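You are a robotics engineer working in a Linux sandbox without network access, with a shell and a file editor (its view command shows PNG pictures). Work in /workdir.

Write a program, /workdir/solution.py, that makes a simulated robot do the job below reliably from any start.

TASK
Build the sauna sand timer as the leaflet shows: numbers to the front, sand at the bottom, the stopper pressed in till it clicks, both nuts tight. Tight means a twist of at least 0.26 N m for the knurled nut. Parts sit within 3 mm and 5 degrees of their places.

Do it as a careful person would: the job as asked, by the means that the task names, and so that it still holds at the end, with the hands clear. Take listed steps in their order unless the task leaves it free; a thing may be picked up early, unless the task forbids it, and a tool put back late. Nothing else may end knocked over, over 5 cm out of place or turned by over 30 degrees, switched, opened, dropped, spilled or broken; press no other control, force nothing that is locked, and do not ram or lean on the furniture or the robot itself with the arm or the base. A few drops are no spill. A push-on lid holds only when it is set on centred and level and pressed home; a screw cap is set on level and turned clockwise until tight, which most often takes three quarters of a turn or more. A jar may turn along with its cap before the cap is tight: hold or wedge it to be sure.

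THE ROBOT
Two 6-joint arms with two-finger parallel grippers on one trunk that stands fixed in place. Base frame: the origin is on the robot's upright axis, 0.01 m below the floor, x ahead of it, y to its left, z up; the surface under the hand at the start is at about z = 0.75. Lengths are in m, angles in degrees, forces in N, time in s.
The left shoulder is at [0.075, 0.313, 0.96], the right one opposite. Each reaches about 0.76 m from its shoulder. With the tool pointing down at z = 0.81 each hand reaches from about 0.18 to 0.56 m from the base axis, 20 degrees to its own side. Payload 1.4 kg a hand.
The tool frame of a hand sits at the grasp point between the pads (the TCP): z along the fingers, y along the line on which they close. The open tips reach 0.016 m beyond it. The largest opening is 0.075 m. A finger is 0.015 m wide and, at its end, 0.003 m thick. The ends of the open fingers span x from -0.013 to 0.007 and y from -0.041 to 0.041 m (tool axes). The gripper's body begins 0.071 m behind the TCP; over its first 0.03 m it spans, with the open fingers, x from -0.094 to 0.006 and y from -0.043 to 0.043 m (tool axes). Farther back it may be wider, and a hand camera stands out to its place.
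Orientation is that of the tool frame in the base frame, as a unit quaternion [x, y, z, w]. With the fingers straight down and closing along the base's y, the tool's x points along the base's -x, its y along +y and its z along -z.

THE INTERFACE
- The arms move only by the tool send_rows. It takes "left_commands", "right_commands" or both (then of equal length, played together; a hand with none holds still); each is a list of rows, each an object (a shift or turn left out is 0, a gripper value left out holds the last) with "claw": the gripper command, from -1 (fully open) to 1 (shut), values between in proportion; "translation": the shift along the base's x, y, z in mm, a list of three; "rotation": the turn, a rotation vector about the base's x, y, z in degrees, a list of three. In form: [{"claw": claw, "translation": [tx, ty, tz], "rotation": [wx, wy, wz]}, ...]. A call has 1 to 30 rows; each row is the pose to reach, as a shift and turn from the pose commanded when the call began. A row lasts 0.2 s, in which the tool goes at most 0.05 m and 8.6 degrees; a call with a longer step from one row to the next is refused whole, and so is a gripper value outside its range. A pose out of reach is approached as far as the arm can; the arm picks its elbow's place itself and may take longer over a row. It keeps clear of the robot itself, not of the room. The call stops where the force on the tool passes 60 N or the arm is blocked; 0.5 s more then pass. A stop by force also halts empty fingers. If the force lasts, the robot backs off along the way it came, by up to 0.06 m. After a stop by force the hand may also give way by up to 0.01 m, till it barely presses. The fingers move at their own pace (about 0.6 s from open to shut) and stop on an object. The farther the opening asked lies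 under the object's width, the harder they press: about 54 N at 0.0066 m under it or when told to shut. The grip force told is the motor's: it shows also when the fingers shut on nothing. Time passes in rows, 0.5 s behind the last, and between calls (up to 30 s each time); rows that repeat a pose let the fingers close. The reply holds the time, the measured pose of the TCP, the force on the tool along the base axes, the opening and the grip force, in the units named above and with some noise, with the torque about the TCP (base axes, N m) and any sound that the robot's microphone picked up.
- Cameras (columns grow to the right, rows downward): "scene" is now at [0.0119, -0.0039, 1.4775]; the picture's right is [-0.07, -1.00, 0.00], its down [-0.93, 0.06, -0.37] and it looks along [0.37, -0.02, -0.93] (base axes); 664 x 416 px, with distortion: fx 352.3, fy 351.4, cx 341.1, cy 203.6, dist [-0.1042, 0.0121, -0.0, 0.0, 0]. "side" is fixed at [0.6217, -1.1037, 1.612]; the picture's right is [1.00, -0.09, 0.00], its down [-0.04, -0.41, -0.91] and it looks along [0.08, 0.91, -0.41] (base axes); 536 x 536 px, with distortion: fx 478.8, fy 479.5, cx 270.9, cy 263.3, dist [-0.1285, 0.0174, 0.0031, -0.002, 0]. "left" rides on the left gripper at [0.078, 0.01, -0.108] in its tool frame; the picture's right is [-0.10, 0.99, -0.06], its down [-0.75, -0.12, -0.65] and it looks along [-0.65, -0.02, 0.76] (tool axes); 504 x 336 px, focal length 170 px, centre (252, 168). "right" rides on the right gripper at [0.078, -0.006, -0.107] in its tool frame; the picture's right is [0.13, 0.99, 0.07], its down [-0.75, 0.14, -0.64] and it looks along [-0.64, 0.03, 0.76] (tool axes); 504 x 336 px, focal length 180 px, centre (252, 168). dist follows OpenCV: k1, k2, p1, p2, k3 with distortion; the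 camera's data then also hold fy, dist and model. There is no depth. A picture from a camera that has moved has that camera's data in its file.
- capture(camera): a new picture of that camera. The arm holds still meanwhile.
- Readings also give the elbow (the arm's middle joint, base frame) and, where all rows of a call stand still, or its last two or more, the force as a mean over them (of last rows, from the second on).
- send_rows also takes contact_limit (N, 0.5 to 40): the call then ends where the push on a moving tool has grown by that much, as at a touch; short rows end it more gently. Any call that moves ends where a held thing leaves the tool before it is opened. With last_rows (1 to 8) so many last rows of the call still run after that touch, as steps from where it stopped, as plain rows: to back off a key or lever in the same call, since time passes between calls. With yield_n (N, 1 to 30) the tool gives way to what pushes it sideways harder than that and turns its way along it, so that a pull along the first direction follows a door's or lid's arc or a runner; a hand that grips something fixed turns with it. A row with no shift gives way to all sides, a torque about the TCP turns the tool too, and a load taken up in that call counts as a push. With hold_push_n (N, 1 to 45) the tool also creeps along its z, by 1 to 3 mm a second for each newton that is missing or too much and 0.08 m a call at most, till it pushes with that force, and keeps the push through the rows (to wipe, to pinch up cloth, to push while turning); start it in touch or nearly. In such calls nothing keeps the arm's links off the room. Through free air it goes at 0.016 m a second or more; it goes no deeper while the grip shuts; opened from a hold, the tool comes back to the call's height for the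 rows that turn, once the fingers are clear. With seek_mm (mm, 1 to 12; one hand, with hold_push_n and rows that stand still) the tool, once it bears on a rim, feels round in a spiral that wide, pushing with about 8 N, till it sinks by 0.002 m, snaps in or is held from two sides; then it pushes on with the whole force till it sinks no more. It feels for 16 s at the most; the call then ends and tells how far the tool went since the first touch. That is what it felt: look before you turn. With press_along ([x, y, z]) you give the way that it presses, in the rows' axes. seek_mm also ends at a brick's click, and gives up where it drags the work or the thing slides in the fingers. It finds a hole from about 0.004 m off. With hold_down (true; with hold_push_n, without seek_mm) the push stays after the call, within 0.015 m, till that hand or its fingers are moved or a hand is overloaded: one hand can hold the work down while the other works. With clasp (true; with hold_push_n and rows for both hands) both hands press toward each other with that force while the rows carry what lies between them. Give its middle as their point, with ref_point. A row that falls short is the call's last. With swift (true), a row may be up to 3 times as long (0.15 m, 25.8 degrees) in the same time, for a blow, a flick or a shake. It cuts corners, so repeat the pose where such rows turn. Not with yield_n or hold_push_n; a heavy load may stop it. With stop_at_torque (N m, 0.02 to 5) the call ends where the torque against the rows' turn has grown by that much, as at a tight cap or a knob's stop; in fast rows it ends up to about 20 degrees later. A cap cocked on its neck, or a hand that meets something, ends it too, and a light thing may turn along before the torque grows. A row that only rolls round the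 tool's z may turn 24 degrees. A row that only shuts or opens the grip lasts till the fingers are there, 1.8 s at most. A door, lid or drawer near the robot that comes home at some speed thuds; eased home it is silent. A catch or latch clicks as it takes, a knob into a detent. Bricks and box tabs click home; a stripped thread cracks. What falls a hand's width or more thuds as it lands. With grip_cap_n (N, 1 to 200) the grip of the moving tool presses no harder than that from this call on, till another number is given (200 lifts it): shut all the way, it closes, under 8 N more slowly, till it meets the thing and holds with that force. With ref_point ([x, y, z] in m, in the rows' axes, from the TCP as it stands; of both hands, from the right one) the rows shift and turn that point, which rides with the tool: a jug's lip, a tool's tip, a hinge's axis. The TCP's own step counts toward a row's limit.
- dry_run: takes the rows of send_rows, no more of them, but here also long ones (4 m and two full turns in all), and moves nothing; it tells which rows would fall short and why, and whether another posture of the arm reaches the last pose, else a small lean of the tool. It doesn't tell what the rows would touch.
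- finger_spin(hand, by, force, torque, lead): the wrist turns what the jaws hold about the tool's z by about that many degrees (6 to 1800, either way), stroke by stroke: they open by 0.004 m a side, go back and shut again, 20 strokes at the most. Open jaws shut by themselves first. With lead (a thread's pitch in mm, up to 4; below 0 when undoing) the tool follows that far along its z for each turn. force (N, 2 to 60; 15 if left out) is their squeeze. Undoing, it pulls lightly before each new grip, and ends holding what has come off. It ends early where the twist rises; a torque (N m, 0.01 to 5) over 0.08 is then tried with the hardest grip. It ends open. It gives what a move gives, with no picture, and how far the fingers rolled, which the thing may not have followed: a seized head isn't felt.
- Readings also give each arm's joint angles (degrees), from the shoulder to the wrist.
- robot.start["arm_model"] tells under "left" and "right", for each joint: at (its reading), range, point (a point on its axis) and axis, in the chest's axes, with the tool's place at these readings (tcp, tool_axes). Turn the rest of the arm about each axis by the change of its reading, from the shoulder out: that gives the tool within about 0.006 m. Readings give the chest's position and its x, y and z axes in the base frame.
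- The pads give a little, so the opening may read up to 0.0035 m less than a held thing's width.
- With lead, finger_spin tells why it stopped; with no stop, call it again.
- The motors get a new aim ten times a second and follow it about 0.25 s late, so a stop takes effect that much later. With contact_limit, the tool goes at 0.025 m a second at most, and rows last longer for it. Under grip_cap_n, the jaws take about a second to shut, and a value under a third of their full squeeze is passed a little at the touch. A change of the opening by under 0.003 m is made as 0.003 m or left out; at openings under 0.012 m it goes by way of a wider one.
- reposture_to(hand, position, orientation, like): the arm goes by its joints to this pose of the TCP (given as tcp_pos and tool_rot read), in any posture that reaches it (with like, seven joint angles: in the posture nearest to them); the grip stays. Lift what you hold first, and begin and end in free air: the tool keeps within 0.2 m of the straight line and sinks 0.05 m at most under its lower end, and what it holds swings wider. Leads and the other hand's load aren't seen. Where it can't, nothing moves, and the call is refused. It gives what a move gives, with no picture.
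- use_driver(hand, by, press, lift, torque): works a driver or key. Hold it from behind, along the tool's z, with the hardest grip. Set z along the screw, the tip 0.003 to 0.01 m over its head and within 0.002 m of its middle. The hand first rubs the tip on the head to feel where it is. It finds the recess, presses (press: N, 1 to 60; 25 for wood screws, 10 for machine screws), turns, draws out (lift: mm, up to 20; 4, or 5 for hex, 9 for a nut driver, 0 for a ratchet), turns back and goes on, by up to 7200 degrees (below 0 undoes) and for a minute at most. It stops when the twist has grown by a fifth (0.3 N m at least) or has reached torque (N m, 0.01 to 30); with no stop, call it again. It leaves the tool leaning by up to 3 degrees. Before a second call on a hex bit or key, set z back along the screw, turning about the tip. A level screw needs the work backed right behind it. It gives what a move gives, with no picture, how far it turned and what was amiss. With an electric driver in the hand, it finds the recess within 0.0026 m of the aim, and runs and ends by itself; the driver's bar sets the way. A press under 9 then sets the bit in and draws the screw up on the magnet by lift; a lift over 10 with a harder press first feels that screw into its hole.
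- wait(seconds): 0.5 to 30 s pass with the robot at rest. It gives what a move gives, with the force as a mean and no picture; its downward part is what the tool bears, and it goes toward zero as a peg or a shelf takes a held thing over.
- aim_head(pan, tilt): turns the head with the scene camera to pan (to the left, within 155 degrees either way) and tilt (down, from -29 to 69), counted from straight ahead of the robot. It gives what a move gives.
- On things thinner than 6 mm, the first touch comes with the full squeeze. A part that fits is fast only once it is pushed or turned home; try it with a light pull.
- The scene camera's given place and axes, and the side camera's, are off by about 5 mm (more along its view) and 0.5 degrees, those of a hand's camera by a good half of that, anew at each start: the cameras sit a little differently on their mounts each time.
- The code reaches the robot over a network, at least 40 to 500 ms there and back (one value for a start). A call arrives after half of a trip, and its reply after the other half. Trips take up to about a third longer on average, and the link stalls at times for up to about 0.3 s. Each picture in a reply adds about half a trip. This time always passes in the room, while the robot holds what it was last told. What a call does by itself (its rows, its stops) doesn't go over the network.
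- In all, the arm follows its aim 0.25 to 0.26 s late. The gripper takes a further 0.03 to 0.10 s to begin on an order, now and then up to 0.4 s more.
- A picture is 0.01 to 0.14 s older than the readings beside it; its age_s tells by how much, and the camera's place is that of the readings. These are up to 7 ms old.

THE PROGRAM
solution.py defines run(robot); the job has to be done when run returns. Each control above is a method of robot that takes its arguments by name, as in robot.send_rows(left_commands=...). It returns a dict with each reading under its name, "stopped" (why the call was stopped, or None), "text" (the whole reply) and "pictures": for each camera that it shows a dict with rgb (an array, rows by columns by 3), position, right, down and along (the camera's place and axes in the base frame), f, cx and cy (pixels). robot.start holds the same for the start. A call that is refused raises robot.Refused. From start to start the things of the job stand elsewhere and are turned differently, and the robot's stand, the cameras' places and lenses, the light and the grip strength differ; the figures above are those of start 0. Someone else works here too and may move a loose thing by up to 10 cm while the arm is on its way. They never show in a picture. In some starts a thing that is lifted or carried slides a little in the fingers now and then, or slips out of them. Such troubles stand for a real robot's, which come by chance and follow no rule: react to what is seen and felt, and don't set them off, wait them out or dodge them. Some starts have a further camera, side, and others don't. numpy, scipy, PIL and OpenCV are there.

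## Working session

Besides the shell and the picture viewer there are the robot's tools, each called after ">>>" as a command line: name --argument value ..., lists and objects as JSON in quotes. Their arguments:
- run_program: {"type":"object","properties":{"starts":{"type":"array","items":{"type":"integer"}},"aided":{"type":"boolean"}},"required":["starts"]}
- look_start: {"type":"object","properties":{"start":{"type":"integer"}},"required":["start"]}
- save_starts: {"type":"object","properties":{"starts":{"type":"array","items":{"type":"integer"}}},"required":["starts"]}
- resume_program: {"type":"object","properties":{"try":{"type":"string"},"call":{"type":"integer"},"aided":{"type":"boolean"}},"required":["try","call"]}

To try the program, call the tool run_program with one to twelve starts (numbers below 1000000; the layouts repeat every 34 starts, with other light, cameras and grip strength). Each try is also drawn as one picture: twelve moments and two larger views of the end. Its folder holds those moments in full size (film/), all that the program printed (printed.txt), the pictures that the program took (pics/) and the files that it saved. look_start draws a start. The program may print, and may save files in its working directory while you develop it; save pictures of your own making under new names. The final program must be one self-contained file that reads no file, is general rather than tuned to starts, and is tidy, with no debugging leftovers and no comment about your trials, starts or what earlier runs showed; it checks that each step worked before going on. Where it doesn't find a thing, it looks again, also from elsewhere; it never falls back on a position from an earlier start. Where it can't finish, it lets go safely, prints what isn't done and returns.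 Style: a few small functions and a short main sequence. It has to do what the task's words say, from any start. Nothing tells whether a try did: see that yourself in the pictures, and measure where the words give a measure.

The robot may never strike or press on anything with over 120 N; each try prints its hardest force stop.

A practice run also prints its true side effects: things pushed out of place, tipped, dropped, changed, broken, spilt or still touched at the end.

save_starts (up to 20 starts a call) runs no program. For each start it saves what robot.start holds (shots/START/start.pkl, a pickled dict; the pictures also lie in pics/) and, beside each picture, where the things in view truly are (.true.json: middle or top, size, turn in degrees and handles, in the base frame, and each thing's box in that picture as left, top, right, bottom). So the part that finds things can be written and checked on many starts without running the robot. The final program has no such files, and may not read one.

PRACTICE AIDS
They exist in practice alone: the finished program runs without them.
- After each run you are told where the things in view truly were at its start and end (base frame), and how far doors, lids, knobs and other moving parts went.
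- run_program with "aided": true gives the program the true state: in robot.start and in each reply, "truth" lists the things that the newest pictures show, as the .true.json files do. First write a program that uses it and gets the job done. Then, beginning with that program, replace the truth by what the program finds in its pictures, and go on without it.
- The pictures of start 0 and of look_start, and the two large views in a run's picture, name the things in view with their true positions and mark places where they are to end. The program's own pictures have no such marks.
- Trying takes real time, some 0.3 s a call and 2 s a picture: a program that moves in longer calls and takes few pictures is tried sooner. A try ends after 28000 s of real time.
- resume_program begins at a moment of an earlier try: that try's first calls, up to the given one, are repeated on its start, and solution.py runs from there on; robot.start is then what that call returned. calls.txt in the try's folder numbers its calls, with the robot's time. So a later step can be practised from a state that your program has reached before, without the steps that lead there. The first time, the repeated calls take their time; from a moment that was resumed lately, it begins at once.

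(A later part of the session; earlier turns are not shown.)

```bash
cd /workdir; wc -l src/*.py; cat src/00_head.py src/10_arm.py src/65_rig.py
```

```text
   101 src/00_head.py
    50 src/10_arm.py
   112 src/20_shape.py
   107 src/30_kit.py
    89 src/40_picture.py
   323 src/50_model.py
   205 src/55_find.py
   129 src/60_room.py
   191 src/65_rig.py
    56 src/70_survey.py
   295 src/75_plan.py
   358 src/80_steps.py
   127 src/85_finish.py
    82 src/87_scale.py
    61 src/90_run.py
  2286 total
"""Builds the sauna sand timer: scale, glass, spindles, crossbar, stopper, washers, nuts.

The arms' readings are some degrees off, so the program keeps a model of the kit and of
these errors, and fits it to the edges in every picture. Each part is looked at before it
is taken, in the hand above its place, and again after it is let go.
"""
import contextlib
import copy
import itertools
import re
from collections import namedtuple
from functools import cached_property
from operator import itemgetter

import cv2
import numpy as np
from scipy.spatial import ConvexHull, KDTree
from scipy.spatial.transform import Rotation

MM = 1e-3
DEG = np.pi / 180
UP = np.array([0.0, 0.0, 1.0])
HANDS = ("left", "right")
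SIDE = {"left": 1, "right": -1}
OTHER = {"left": "right", "right": "left"}
score_of = itemgetter(0)


class Trouble(Exception):
    """A step did not work out."""


# ---------------------------------------------------------------- poses

def unit(v):
    return v / np.maximum(np.linalg.norm(v, axis=-1, keepdims=True), 1e-12)


def pose(at=(0, 0, 0), axes=None):
    T = np.eye(4)
    T[:3, 3] = at
    if axes is not None:
        T[:3, :3] = axes
    return T


def turn(axis, angle):
    """The pose that turns about the x (0), y (1) or z (2) axis."""
    T = np.eye(4)
    i, j = (axis + 1) % 3, (axis + 2) % 3
    T[i, i] = T[j, j] = np.cos(angle)
    T[j, i] = np.sin(angle)
    T[i, j] = -T[j, i]
    return T


def inverse(T):
    return pose(-T[:3, :3].T @ T[:3, 3], T[:3, :3].T)


def carry(T, points):
    return np.asarray(points) @ T[:3, :3].T + T[:3, 3]


def lifted(T, height):
    return pose(UP * height) @ T


def from_step(step):
    return pose(step[:3], Rotation.from_rotvec(step[3:]).as_matrix())


def to_step(T):
    return np.append(T[:3, 3], Rotation.from_matrix(T[:3, :3]).as_rotvec())


def turn_between(A, B):
    """The rotation vector, in the outer frame, that takes A's axes to B's."""
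    return Rotation.from_matrix(B[:3, :3] @ A[:3, :3].T).as_rotvec()


def between(A, B, share):
    axes = Rotation.from_rotvec(turn_between(A, B) * share).as_matrix() @ A[:3, :3]
    return pose(A[:3, 3] + share * (B[:3, 3] - A[:3, 3]), axes)


def eased(count):
    """Shares of a way that begins and ends slowly."""
    return (1 - np.cos(np.linspace(0, np.pi, count + 1)[1:])) / 2


def swung(T, point, angle):
    """The pose turned clockwise about the upright through a point."""
    return pose(point) @ turn(2, -angle) @ pose(-point) @ T


def tool_pose(at, yaw, pitch):
    """A tool that points along the yaw and `pitch` below level, its fingers side by side."""
    return pose(at) @ turn(2, yaw) @ turn(1, np.pi / 2 + pitch)


# ---------------------------------------------------------------- the arms' geometry

JOINT_LOW = np.array([-148, -88, 2, -88, 2, -118]) * DEG
JOINT_HIGH = np.array([173, 118, 175, 88, 178, 118]) * DEG
SHOULDER_OUT, UPPER_ARM, FOREARM, ELBOW_RISE, WRIST = 0.02, 0.264, 0.245, 0.06, 0.074
WRIST_TO_TCP = np.array([0.044, 0.0, 0.1663])
FULL_OPENING = 0.075


def arm_root(hand):
    return np.array([0.06, 0.3 * SIDE[hand], 0.96])


def arm_frames(hand, q):
    """The tool's pose, and each joint's point and axis."""
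    s = SIDE[hand]
    links = ((arm_root(hand), 2, -s, 0), ((SHOULDER_OUT, 0, 0), 1, 1, 0),
             ((0, 0, UPPER_ARM), 1, 1, np.pi / 2), ((FOREARM, 0, ELBOW_RISE), 1, 1, 0),
             ((WRIST, 0, 0), 2, s, np.pi / 2), ((0, 0, 0), 0, -s, 0))
    T, points, axes = np.eye(4), [], []
    for angle, (offset, axis, sign, zero) in zip(q, links):
        T = T @ pose(offset) @ turn(axis, sign * (angle - zero))
        points.append(T[:3, 3])
        axes.append(sign * T[:3, axis])
    return T @ turn(1, np.pi / 2) @ pose(WRIST_TO_TCP), np.array(points), np.array(axes)


def corner_angle(a, b, opposite):
    return np.arccos(max(-1, min(1, (a * a + b * b - opposite * opposite) / (2 * a * b))))


def joint_angles(hand, T):
    """The joint angles for a tool pose, and how much of the arm's length is left over."""
    s, z = SIDE[hand], T[:3, 2]
    wrist = carry(T, -WRIST_TO_TCP) - arm_root(hand)
    swing = np.arctan2(wrist[1], wrist[0])
    ahead, beside = turn(2, swing)[:3, :2].T
    pitch = np.arctan2(-z[2], z @ ahead)
    lean = np.arcsin(np.clip(z @ beside, -1, 1))
    out = wrist @ ahead - SHOULDER_OUT - WRIST * np.cos(pitch)
    rise = wrist[2] + WRIST * np.sin(pitch)
    a, b, d = UPPER_ARM, np.hypot(FOREARM, ELBOW_RISE), np.hypot(out, rise)
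    shoulder = np.arctan2(out, rise) - corner_angle(a, d, b)
    elbow = np.pi - corner_angle(a, b, d) + np.arctan2(ELBOW_RISE, FOREARM)
    y = (turn(2, swing) @ turn(1, pitch) @ turn(2, lean))[:3, :3].T @ T[:3, 1]
    q = [-s * swing, shoulder, elbow, pitch - shoulder - elbow + np.pi / 2,
         np.pi / 2 + s * lean, -s * np.arctan2(y[2], y[1])]
    return np.array(q), a + b - d


# ---------------------------------------------------------------- moving and looking

EMPTY = 0.0015
TOUCH, RESTING = 2.0, 3.2
STIFFNESS = np.array([80, 78, 80, 14, 10, 10])
FRICTION = np.array([0.22, 0.7, 0.62, 0.7, 0.45, 0.4]) * DEG
SWERVE = np.array([-0.7, -0.3, 0, 0, -1.5, -1.5]) * DEG
# Row by row: the share of a hop's height and of its swerve that is left.
HOP = ((1, 1), (1, 1), (1, 0.55), (0.95, 0.22), (0.7, 0.05), (0.47, 0), (0.3, 0), (0.16, 0), (0.06, 0), (0, 0), (0, 0))
HOP_HEIGHT = 0.012
PARKED = {hand: tool_pose((0.3, 0.53 * SIDE[hand], 1.0), 30 * SIDE[hand] * DEG, 70 * DEG) for hand in HANDS}


def line(A, B, step):
    """Poses from A to B, without A, a step or four degrees apart."""
    length = max(np.linalg.norm((B - A)[:3, 3]) / step, np.linalg.norm(turn_between(A, B)) / (4 * DEG))
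    return [between(A, B, share) for share in np.linspace(0, 1, int(length) + 2)[1:]]


class Rig:
    """The robot together with the model. All poses are true ones, not the readings."""

    def __init__(self, robot):
        self.robot, self.model, self.told = robot, Model(), {}
        self.parked, self.trim = set(), dict.fromkeys(HANDS, 0)
        self.grasp = self.taken_from = None
        self.holds_firmly = self.heard_click = self.after_mishap = False
        self.take_in(robot.start)
        self.aim = dict(self.told)

    def take_in(self, reply):
        self.reply = reply
        self.heard_click |= bool(re.search("heard:.*(snap|click)", reply["text"]))
        for hand in HANDS:
            axes = Rotation.from_quat(reply[hand + "_tool_rot"]).as_matrix()
            self.told[hand] = pose(reply[hand + "_tcp_pos"], axes)
            self.model.read(hand, self.told[hand], reply[hand + "_gripper_width"])

    def call(self, control, **arguments):
        try:
            self.take_in(control(**arguments))
        except self.robot.Refused as refusal:
            raise Trouble(f"a move was refused: {refusal}") from refusal

    def force(self, hand):
        return np.array(self.reply[hand + "_ft_force"])

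    def twist(self, hand, name):
        """The torque with which a part resists being turned clockwise."""
        lever = (self.model.where(hand) - self.model.where(name))[:3, 3]
        return self.reply[hand + "_ft_torque"][2] + np.cross(lever, self.force(hand))[2]

    def leaning(self, hand, joints, tip):
        """How far each joint has to be told to go on for a point of the hand to press straight down with 1 N."""
        T, points, axes = arm_frames(hand, joints + self.model.joint_errors(hand))
        return -np.cross(axes, (T @ tip)[:3, 3] - points) @ self.model.root_error(hand)[2, :3] / STIFFNESS

    def load(self, hand):
        """The part in a hand and its pose there, if any."""
        return next(((n, self.model.values[n]) for n in KIT if self.model.parents.get(n) == hand), None)

    def picture(self, camera):
        picture = Picture(camera, self.robot.capture(camera=camera)["pictures"][camera])
        if camera in HANDS and camera + " lens" not in self.model.values:
            self.model.put(camera + " lens", inverse(self.told[camera]) @ picture.told_pose,
                           doubt(2.5, 3.5, 0.35, 0.35), camera)
        return picture

    def look(self, *cameras, unsure=()):
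        self.take_in(self.robot.wait(seconds=0.5))
        pictures = [self.picture(camera) for camera in cameras]
        for picture in pictures:
            align(self.model, picture, unsure)
        return pictures

    def send(self, hand, aims, claw=None, **options):
        """Sends poses as rows, with more rows between those that lie too far apart, and then works the fingers."""
        poses = []
        for A, B in zip([self.aim[hand]] + aims, aims):
            count = int(max(np.linalg.norm((B - A)[:3, 3]) / 0.048, np.linalg.norm(turn_between(A, B)) / (8.2 * DEG)))
            poses += [between(A, B, share) for share in np.linspace(0, 1, count + 2)[1:]]
        poses = [pose(T[:3, 3].round(4), T[:3, :3]) for T in poses]
        for first in range(0, len(poses), 20):
            chunk, start = poses[first:first + 20], self.aim[hand]
            rows = [{"translation": ((T - start)[:3, 3] / MM).tolist(),
                     "rotation": (turn_between(start, T) / DEG).tolist()} for T in chunk]
            if claw is not None:
                rows.append({**rows[-1], "claw": claw})
            self.call(self.robot.send_rows, **{hand + "_commands": rows}, **options)
            self.aim[hand] = chunk[-1]
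            if self.reply["stopped"]:
                self.aim[hand] = self.told[hand]
                raise Trouble(self.reply["stopped"])
            if "out of reach" in self.reply["text"]:
                self.stay(hand)
                raise Trouble(f"the {hand} hand fell short")

    def stay(self, hand):
        """Tells a hand to be where it is, so that rows count from a known pose again."""
        self.aim[hand] = self.told[hand]
        self.call(self.robot.reposture_to, hand=hand, position=self.reply[hand + "_tcp_pos"],
                  orientation=self.reply[hand + "_tool_rot"], like=self.reply[hand + "_joint angles"])

    def drive(self, hand, path, **options):
        self.parked.discard(hand)
        self.send(hand, [arm_frames(hand, joints)[0] for joints in path], **options)

    def reaches(self, hand, T):
        joints, spare = self.model.joints_for(hand, T)
        return spare > 0.002 and np.minimum(joints - JOINT_LOW, JOINT_HIGH - joints).min() > 1.5 * DEG

    def follow(self, hand, poses, **options):
        if not all(self.reaches(hand, T) for T in poses):
            raise Trouble(f"the {hand} hand can't reach there")
        self.drive(hand, [self.model.joints_for(hand, T)[0] for T in poses], **options)

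    def guide(self, hand, poses, push, **options):
        """Leads the hand through poses in spite of its friction, while it presses straight down by some newtons."""
        path = np.array([self.model.joints_for(hand, T)[0] for T in poses])
        path += FRICTION * np.tanh(np.diff(path, axis=0, prepend=path[:1]) / (0.2 * DEG))
        self.follow(hand, [self.model.hand_at(hand, q + push * self.leaning(hand, q, PINCH)) for q in path], **options)

    def command(self, hand):
        """Where the hand would be if it had no friction and touched nothing."""
        return self.model.hand_at(hand, joint_angles(hand, self.aim[hand])[0])

    def slide(self, hand, T, step=0.01):
        self.follow(hand, line(self.command(hand), T, step))

    def rise(self, hand, height):
        """Goes straight up by so much, or as far as the arm reaches."""
        way = line(self.command(hand), lifted(self.model.where(hand), height), 0.005)
        self.follow(hand, list(itertools.takewhile(lambda T: self.reaches(hand, T), way)))

    def nudge(self, hand, shift):
        start, shares = self.command(hand), np.linspace(0, 1, 2 + int(np.sqrt(np.linalg.norm(shift) / (0.7 * MM))))
        self.follow(hand, [pose(shift * np.sin(share * np.pi / 2)) @ start for share in shares[1:]])

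    def hop(self, hand, T):
        """Comes down on a pose with each joint from a set side, so that friction stops it by a known amount short."""
        model = self.model
        model.backlash[hand] = np.sign(SWERVE) * BACKLASH
        low, high = (model.joints_for(hand, lifted(T, height))[0] for height in (0, HOP_HEIGHT))
        friction = np.sign(high - low + SWERVE) * FRICTION
        end = low - friction + self.trim[hand]
        path = [end + height * (high - low) + swerve * (SWERVE + 2.3 * friction) for height, swerve in HOP]
        if model.where(hand)[2, 3] < T[2, 3] + HOP_HEIGHT / 2:
            path.insert(0, model.joints[hand] + (high - low) / 2 + friction)
        self.follow(hand, [model.hand_at(hand, joints) for joints in path])
        model.backlash[hand] = np.sign(SWERVE) * BACKLASH

    def settle(self, hand, tip, goal, within, landing=0.0):
        """Brings a frame that rides with the hand to a pose, and learns how far off the joints stop.

        It also does if the hand comes to rest on something, up to `landing` above that pose.
        """
        model, T, short = self.model, goal @ inverse(tip), 0.0
        for leeway in np.linspace(1, 2.2, 7):
            self.hop(hand, lifted(T, short))
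            miss, push = (model.where(hand) @ tip - goal)[:3, 3], self.force(hand)[2]
            short = np.clip(miss[2], short, landing) if push > RESTING else short
            error = model.joints_for(hand, lifted(T, short))[0] - model.joints[hand]
            self.trim[hand] = self.trim[hand] + error * (0.6 if np.any(self.trim[hand]) else 0.9)
            say('   settle', miss / MM, short / MM, push, self.trim[hand] / DEG)
            if np.all(np.abs(miss - short * UP) < within * leeway):
                return
            if np.abs(self.trim[hand]).max() > 3 * DEG or push > 2 * RESTING and miss[2] - short > 3 * MM:
                break
        raise Trouble(f"the {hand} hand is held back")

    def travel(self, hand, T):
        path = Room(self.model, hand).way_to(T, self.load(hand))
        if not path:
            raise Trouble(f"the {hand} hand has no clear way")
        self.trim[hand] = 0
        self.drive(hand, path)

    def park(self, *hands):
        for hand in hands:
            if hand not in self.parked:
                self.travel(hand, PARKED[hand])
                self.parked.add(hand)

    def open(self, hand, opening):
        if abs(opening - self.model.opening[hand]) > 3 * MM:
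            self.send(hand, [self.told[hand]], claw=max(-1.0, 1 - 2 * opening / FULL_OPENING))

    def shut(self, hand, squeeze):
        self.send(hand, [self.told[hand]], claw=1.0, grip_cap_n=squeeze)
```

```bash
cd /workdir; cat src/80_steps.py
```

```text
# ---------------------------------------------------------------- taking parts

SLIPS = [np.array([slide * MM, 0.5 * MM, slide * MM, 3 * DEG, 8 * DEG, 2 * DEG]) for slide in (4, 12)]
SKEW = doubt(0, 0, 0, 4)
GRASP_DOUBT = np.array([1 * MM, 0.7 * MM, 1 * MM, 0.7 * DEG, 1.0 * DEG, 0.7 * DEG])
DIP = 3 * MM
GOLDEN_ANGLE = 137.5 * DEG
STEADYING, PULL = 3.0, 3.7
NUDGED = doubt(0.5, 0, 0, 0.4)
SETTLING = doubt(1, 5, 2, 1)
MAT_REGIONS = np.array([(x, y, 0) for x in (-0.26, 0, 0.26) for y in (-0.11, 0.09)])


def follow_shift(model, pictures, name, doubts):
    """Follows a part that shows clearly better a little off where it is thought to be. Says if it did."""
    trial = refit(model, pictures, name, doubts)
    before, after = (edge_lengths(m, pictures, name)[0] for m in (model, trial))
    say('sight', name, sighting(model, pictures, name), sighting(trial, pictures, name), before, after)
    distance = np.linalg.norm(carry(trial.values[name] - model.values[name], KIT[name].middle))
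    shifted = after > 1.15 * before + 1 + distance / (5 * MM) and is_seen(trial, pictures, name)
    if shifted:
        say('SHIFTED', name, (trial.values[name] - model.values[name])[:3, 3] / MM, turn_between(model.values[name], trial.values[name]) / DEG)
        model.adopt(trial)
    return shifted


def confirm(rig, pictures, name, doubts):
    """Says if the part is about where it is thought to be."""
    follow_shift(rig.model, pictures, name, doubts)
    return is_seen(rig.model, pictures, name)


def on_mat(model, name):
    """The point of the board under a part."""
    return model.where(name, "board")[:3, 3] * (1, 1, 0)


def bring_camera(rig, targets, along):
    """Brings a hand's camera to where it sees some points along a line. Gives that hand."""
    score, T, hand = max(((*view_pose(rig.model, hand, targets, along), hand) for hand in HANDS), key=score_of)
    if not score:
        raise Trouble("no camera gets close enough")
    rig.travel(hand, T)
    return hand


def come_close(rig, name, along):
    return bring_camera(rig, carry(rig.model.where(name), KIT[name].corners * rig.model.size), along)


def hiding_places(model, name):
    """Where a lost part may have come to rest: points over the board, each with its range, the likeliest first."""
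    last, tops = model.where(name, "board")[:3, 3], {"base": BASE_TOP}
    if model.parents["crossbar"] == "base":
        tops["crossbar"] = 14
    places = [(near, 0.18) for near in (on_mat(model, name), *MAT_REGIONS)]
    if kind(name) in ("stopper", "washer", "nut"):
        places += [(carry(model.where(other, "board"), UP * top * MM * model.size), 0.07) for other, top in tops.items()]
    return sorted(places, key=lambda place: np.linalg.norm((place[0] - last) * (1, 1, 0.6)))


def search_for(rig, name, overview):
    """Looks for a part from either side: where it was last, and then all over."""
    model = rig.model
    for near, within in hiding_places(model, name):
        pictures, targets = [overview], carry(model.where("board"), near + grid(0.081, 0.081, 0.04))
        for side in (1, -1):
            with contextlib.suppress(Trouble):
                pictures += rig.look(bring_camera(rig, targets, np.array((0.6, side, -1.3))), unsure=[name])
                pictures[-1].over_board = inverse(model.where("board")) @ model.camera_frame(pictures[-1])[0]
            rig.park(*HANDS)
        if locate(model, pictures, name, near, within):
            return
    raise Trouble(f"the {name} is nowhere to be seen")


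def take_stock(rig, wanted):
    """Looks over the mat with the hands out of the way, and searches for loose parts that have left their spots."""
    model = rig.model
    rig.park(*HANDS)
    pictures = rig.look("scene")
    for name in PARTS:
        if name == wanted and (rig.after_mishap or is_gone(model, pictures, name)):
            search_for(rig, name, *pictures)
        elif model.parents[name] == "board" and is_gone(model, pictures, name):
            say('missing', name, sighting(model, pictures, name))
            locate(model, pictures, name, on_mat(model, name), 0.12)
    rig.after_mishap = False


def read_scale(rig):
    """Looks at a face of the scale from close by, to tell its front from its back and its top from its foot."""
    model = rig.model
    pictures = rig.look(come_close(rig, "scale", model.where("scale")[:3, 1]))
    if not confirm(rig, pictures, "scale", doubt(5, 0.5, 2, 8)):
        model.hang("scale", "board")
        raise Trouble("the scale is no longer there")
    say('marks', [len(o.uv) for o in model.outlines(pictures, ["ticks"])], len(model.ticks(pictures)))
    for axis in (1, 2, 1, 2):
        if model.ticks(pictures):
            return
        model.turn_round("scale", axis)
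    if model.outlines(pictures, ["ticks"]):
        model.turn_round("scale", 2)


def squared_up(held, opening):
    """The crossbar's wall, if it is pinched aslant, swings square with the pads as far as they close on it."""
    slant = Rotation.align_vectors([(0, 1, 0)], [held[:3, 1] * np.sign(held[1, 1])])[0].as_rotvec()
    swing = max(0.0, np.linalg.norm(slant) - np.interp(opening, (6.5 * MM, 13.3 * MM), (0, 38 * DEG)))
    return PINCH @ from_step(np.append(np.zeros(3), unit(slant) * swing)) @ inverse(PINCH) @ held


def look_in_hand(rig, name, cameras):
    """Sees how the held part lies in the fingers. Like pictures must not add up, so each look starts afresh."""
    model, hand = rig.model, rig.model.parents[name]
    pictures = rig.look(*cameras, unsure=[name])
    if model.opening[hand] < EMPTY:
        raise Trouble(f"the {name} has slipped out")
    if name == "crossbar":
        rig.grasp, model.values[name] = (squared_up(T, model.opening[hand]) for T in (rig.grasp, model.values[name]))
    step = np.zeros(len(model.spread))
    step[model.slots[name]] = to_step(inverse(rig.grasp) @ model.values[name])
    model.put(name, rig.grasp, SKEW * bool(name == "scale" and model.ticks(pictures[:1])), hand)
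    model.unsettle(name, GRASP_DOUBT)
    model.fit(pictures, [name], step=step)
    say('held', (model.values[name] - rig.grasp)[:3, 3] / MM, turn_between(rig.grasp, model.values[name]) / DEG, 'at', (inverse(place_of(model, name)) @ model.where(name))[:3, 3] / MM)
    if any([follow_shift(model, pictures, name, doubts) for doubts in SLIPS]):
        rig.grasp = model.values[name]
    elif is_gone(model, pictures, name):
        rig.holds_firmly = False


def clear_height(model, hand, T):
    """How far above T even shut fingers would be well clear of everything."""
    room, tips = Room(model, hand, ignore=HANDS), carry(T, FINGER_CLOUD)
    return next((h for h in np.arange(0.02, 0.12, 0.005) if room.tree.query(tips + h * UP)[0].min() > 0.018), 0.12)


def take(rig, name):
    """Picks a part up, with a look at it before the fingers close and another once it is lifted."""
    model, grip = rig.model, choose_grip(rig.model, name)
    hand = grip.hand

    def goal(height):
        return lifted(model.where(name) @ grip.pose, height)

    def open_for(height):
        rig.open(hand, Room(model, hand).best_opening(goal(height), grip.width)[1])

    rig.park(OTHER[hand])
    open_for(0.008)
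    rig.travel(hand, goal(clear_height(model, hand, goal(0))))
    for height in (0.008, 0):
        if not confirm(rig, rig.look(hand), name, doubt(5, 0.5, 0.5, 3)):
            raise Trouble(f"the {name} is no longer there")
        open_for(height)
        rig.settle(hand, PINCH, goal(height) @ PINCH, 1.3 * MM + height / 2, landing=3 * MM)
    rig.shut(hand, PARTS[name].squeeze)
    say('width', grip.width / MM, model.opening[hand] / MM, rig.reply[hand + '_finger_force'])
    if model.opening[hand] < EMPTY or abs(model.opening[hand] + 1 * MM - grip.width) > 4 * MM:
        raise Trouble(f"the fingers missed the {name}")
    rig.taken_from = model.where(name)
    model.hang(name, hand)
    rig.grasp, rig.holds_firmly = model.values[name], grip.firm
    rig.rise(hand, 0.04)
    look_in_hand(rig, name, [hand])


# ---------------------------------------------------------------- putting parts down

def watch(rig, name, poses):
    """Brings the free hand's camera beside the held part's poses, if it can. Gives the cameras to look with."""
    model, hand = rig.model, rig.model.parents[name]
    works = [at @ inverse(model.values[name]) for at in poses]
    targets = carry(poses[-1], np.vstack([circle(12, z, sides=6) for z in (-8, 2, 8)]) * MM)
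    along = np.cross(UP, (poses[-1] - works[-1] @ model.values[hand + " lens"])[:3, 3])
    score, T = view_pose(model, OTHER[hand], targets, along, works)
    say('view', score)
    if score:
        with contextlib.suppress(Trouble):
            rig.travel(OTHER[hand], T)
            return [hand, OTHER[hand]]
    rig.park(OTHER[hand])
    return [hand]


def lower(rig, name, goal):
    """Lowers the held part toward a pose, in growing steps, till it meets something. Gives the height left."""
    model, hand, held_back, stride = rig.model, rig.model.parents[name], 0, 3 * MM
    miss = (model.where(name) - goal)[:3, 3]
    while miss[2] > 1.2 * MM and held_back < (2 if rig.force(hand)[2] > TOUCH else 9) * MM:
        drop = min(stride, max(2 * MM, miss[2]))
        rig.nudge(hand, -np.append(0.5 * miss[:2] * (drop > 10 * MM), drop))
        last, miss = miss, (model.where(name) - goal)[:3, 3]
        short = miss[2] - last[2] + drop
        held_back, stride = (0, min(3 * stride, 0.027)) if short < 0.4 * drop else (held_back + short, 3 * MM)
        say('   lower', miss / MM, (model.where(hand) - rig.command(hand))[2, 3] / MM, rig.force(hand))
    return miss[2]


def setback(rig, message):
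    """The trouble of a part that won't go in. The same grip gets a second try, but no third."""
    rig.holds_firmly = not rig.after_mishap
    return Trouble(message)


def slides_home(rig, name, spin):
    """Lowers the held part, and eases it aside where it catches deep inside. Says if it got to its place."""
    model, hand, slack = rig.model, rig.model.parents[name], PARTS[name].slack * MM
    goal, depth = place_of(model, name, slack) @ spin, rim_height(model, name) - slack
    for angle in np.arange(8) * GOLDEN_ANGLE:
        left = lower(rig, name, goal)
        if left < 2 * MM or left > depth - 7 * MM:
            return left < 2 * MM
        say('STUCK', left / MM, rig.force(hand))
        aside = pose(4 * MM * turn(2, angle)[:3, 0])
        rig.slide(hand, aside @ lifted(goal, left + SAG) @ inverse(model.values[name]), 4 * MM)
    rig.slide(hand, lifted(goal, depth + 2 * SAG) @ inverse(model.values[name]), 5 * MM)
    raise setback(rig, f"the {name} jams")


def start_thread(rig, name):
    """Turns the held nut a little on its rod. Says if it then holds against a light pull."""
    model, hand = rig.model, rig.model.parents[name]
    start, foot = model.where(hand), model.where(name)[:3, 3]
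    turns = (swung(start, foot, FIRST_TURN * share) for share in eased(14))
    rig.guide(hand, [start, *itertools.takewhile(lambda T: ease(model, hand, T) > 0, turns)], STEADYING)
    rest = model.where(hand)
    say('turned', (inverse(place_of(model, name)) @ model.where(name))[:3, 3] / MM, rig.force(hand))
    for pull in np.arange(3, 8):
        rig.guide(hand, [rest] * 2, -pull)
        say('pull', pull, (model.where(hand) - rest)[:3, 3] / MM, rig.force(hand))
        if rig.force(hand)[2] < -PULL:
            break
        if (model.where(hand) - rest)[2, 3] > 0.004:
            return False
    rig.guide(hand, [rest] * 2, 0)
    return True


def goes_in(rig, name, spin, offset):
    """Brings the held part down once, a little off its place. Says if it went all the way in."""
    model, hand, rim = rig.model, rig.model.parents[name], rim_height(rig.model, name)
    dip = 1.5 * MM if kind(name) == "nut" else DIP
    aim = pose(offset) @ place_of(model, name, rim - dip) @ spin
    rig.hop(hand, aim @ inverse(model.values[name]))
    say('tap', offset / MM, (model.where(name) - aim)[:3, 3] / MM + offset / MM, turn_between(aim, model.where(name)) / DEG, rig.force(hand))
    if kind(name) == "nut":
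        return start_thread(rig, name)
    rests_on_rim = (model.where(name) - aim)[2, 3] > 0.65 * DIP and rig.force(hand)[2] > TOUCH
    return not rests_on_rim and slides_home(rig, name, spin)


def feel_in(rig, name, spin, cameras):
    """Looks at the held part just above its place, and tries spots ever farther round it till it goes in."""
    model, hand, rim = rig.model, rig.model.parents[name], rim_height(rig.model, name)
    angles = itertools.count(0, GOLDEN_ANGLE)

    def look_at(height):
        rig.settle(hand, model.values[name], place_of(model, name, rim + height) @ spin, height / 2)
        look_in_hand(rig, name, cameras)
        if not rig.holds_firmly:
            raise Trouble(f"the {name} has turned in the fingers")

    look_at(0.01)
    for spread, height in np.array([(0.55, 4.5), (0.55, 8), (0.7, 6), (0.85, 10), (1.0, 5)]) * MM:
        look_at(height)
        for count in range(6):
            if goes_in(rig, name, spin, spread * np.sqrt(count) * turn(2, next(angles))[:3, 0]):
                return
        model.loosen("base", NUDGED)
    raise setback(rig, f"the {name} doesn't go in")


def let_go(rig, name):
    model, hand = rig.model, rig.model.parents[name]
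    model.hang(name, "board")
    room, width = Room(model, hand), model.opening[hand]
    rig.open(hand, room.best_opening(model.where(hand), width)[1])
    rig.rise(hand, clear_height(model, hand, model.where(hand)) + SAG)


def set_down(rig, name):
    """Leaves the held part on the mat."""
    model, hand, at = rig.model, rig.model.parents[name], choose_stopover(rig.model, name, rig.taken_from)
    spot = inverse(model.where("board")) @ at
    say('spot', spot[:3, 3] / MM, np.arctan2(spot[1, 0], spot[0, 0]) / DEG, spot[:3, 2])
    rig.park(OTHER[hand])
    rig.travel(hand, lifted(at, 0.03) @ inverse(model.values[name]))
    room, T, opening = Room(model, hand), at @ inverse(model.values[name]), model.opening[hand] + SWEEP
    short = MM * sum(room.gap(lifted(T, height), opening) < 0 for height in np.arange(0, CANT_DROP, MM))
    for height in (0.01, 0):
        look_in_hand(rig, name, [hand, "scene"])
        rig.settle(hand, model.values[name], lifted(model.where("board") @ spot, short + height),
                   2 * MM + height / 4, landing=7 * MM)
    let_go(rig, name)
    model.put(name, spot, np.zeros(6), "board")
    model.unsettle(name, resting_doubt(name))
    if not confirm(rig, rig.look(hand), name, doubt(4, 0.2, 0.2, 4)):
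        raise Trouble(f"the {name} did not stay standing")
    say('rests', model.values[name][:3, 3] / MM, model.values[name][:2, 2] / DEG)


def insert(rig, name, spin):
    """Puts the held part in its place, lets go, and sees that it stays there."""
    model, hand, rim = rig.model, rig.model.parents[name], rim_height(rig.model, name)
    rig.park(OTHER[hand])
    rig.travel(hand, way_in(model, name)[1] @ spin @ inverse(model.values[name]))
    cameras = watch(rig, name, [way_in(model, name)[0] @ spin, place_of(model, name, rim) @ spin])
    feel_in(rig, name, spin, cameras)
    let_go(rig, name)
    bearer = model.parts[name].bearer
    place = inverse(model.where(bearer)) @ place_of(model, name, rim if kind(name) == "nut" else 0) @ spin
    model.put(name, place, doubt(0.5, 1.5, 0.7, 0.3), bearer)
    model.loosen("base", NUDGED)
    seen = (confirm(rig, rig.look(*cameras), name, SETTLING)
            or confirm(rig, rig.look(come_close(rig, name, model.where("base")[:3, 1])), name, SETTLING))
    say('placed', seen, model.values[name][:3, 3] / MM / model.size, model.values[name][:2, 2] / DEG, 'base', model.values['base'][:3, 3] / MM)
    if not seen or not is_in_place(model, name):
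        model.hang(name, "board")
        raise Trouble(f"the {name} is not in its place")


def put_up_prop(rig):
    """Puts a spindle on its peg, if the scale will need something firm to lean on."""
    model = rig.model
    if is_pegged(model) or direct_grip(model, "scale").score >= GOOD_ENOUGH:
        return
    model.parts[PROP] = ON_PEG
    if direct_grip(model, PROP).score > 0.1:
        fit(rig, PROP, None)
        model.hang(PROP, "board")
    model.parts[PROP] = PARTS[PROP]


def mount(rig, name):
    """Puts a part in its place, by way of the mat if one grip won't do."""
    model, bearer = rig.model, rig.model.parts[name].bearer
    for _ in range(5):
        if model.parents[name] == "board":
            take_stock(rig, name)
            if name == "scale":
                read_scale(rig)
        if model.parents[name] == bearer or model.parents[name] == "board" and is_in_place(model, name):
            return model.hang(name, bearer)
        if model.parents[name] == "board":
            if name == "scale":
                put_up_prop(rig)
            take(rig, name)
        score, spin = best_spin(model, name, way_in(model, name))
        say('spin', score)
        if score > 0.05 and rig.holds_firmly:
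            return insert(rig, name, spin)
        set_down(rig, name)
    raise Trouble(f"no grip brings the {name} to its place")
```

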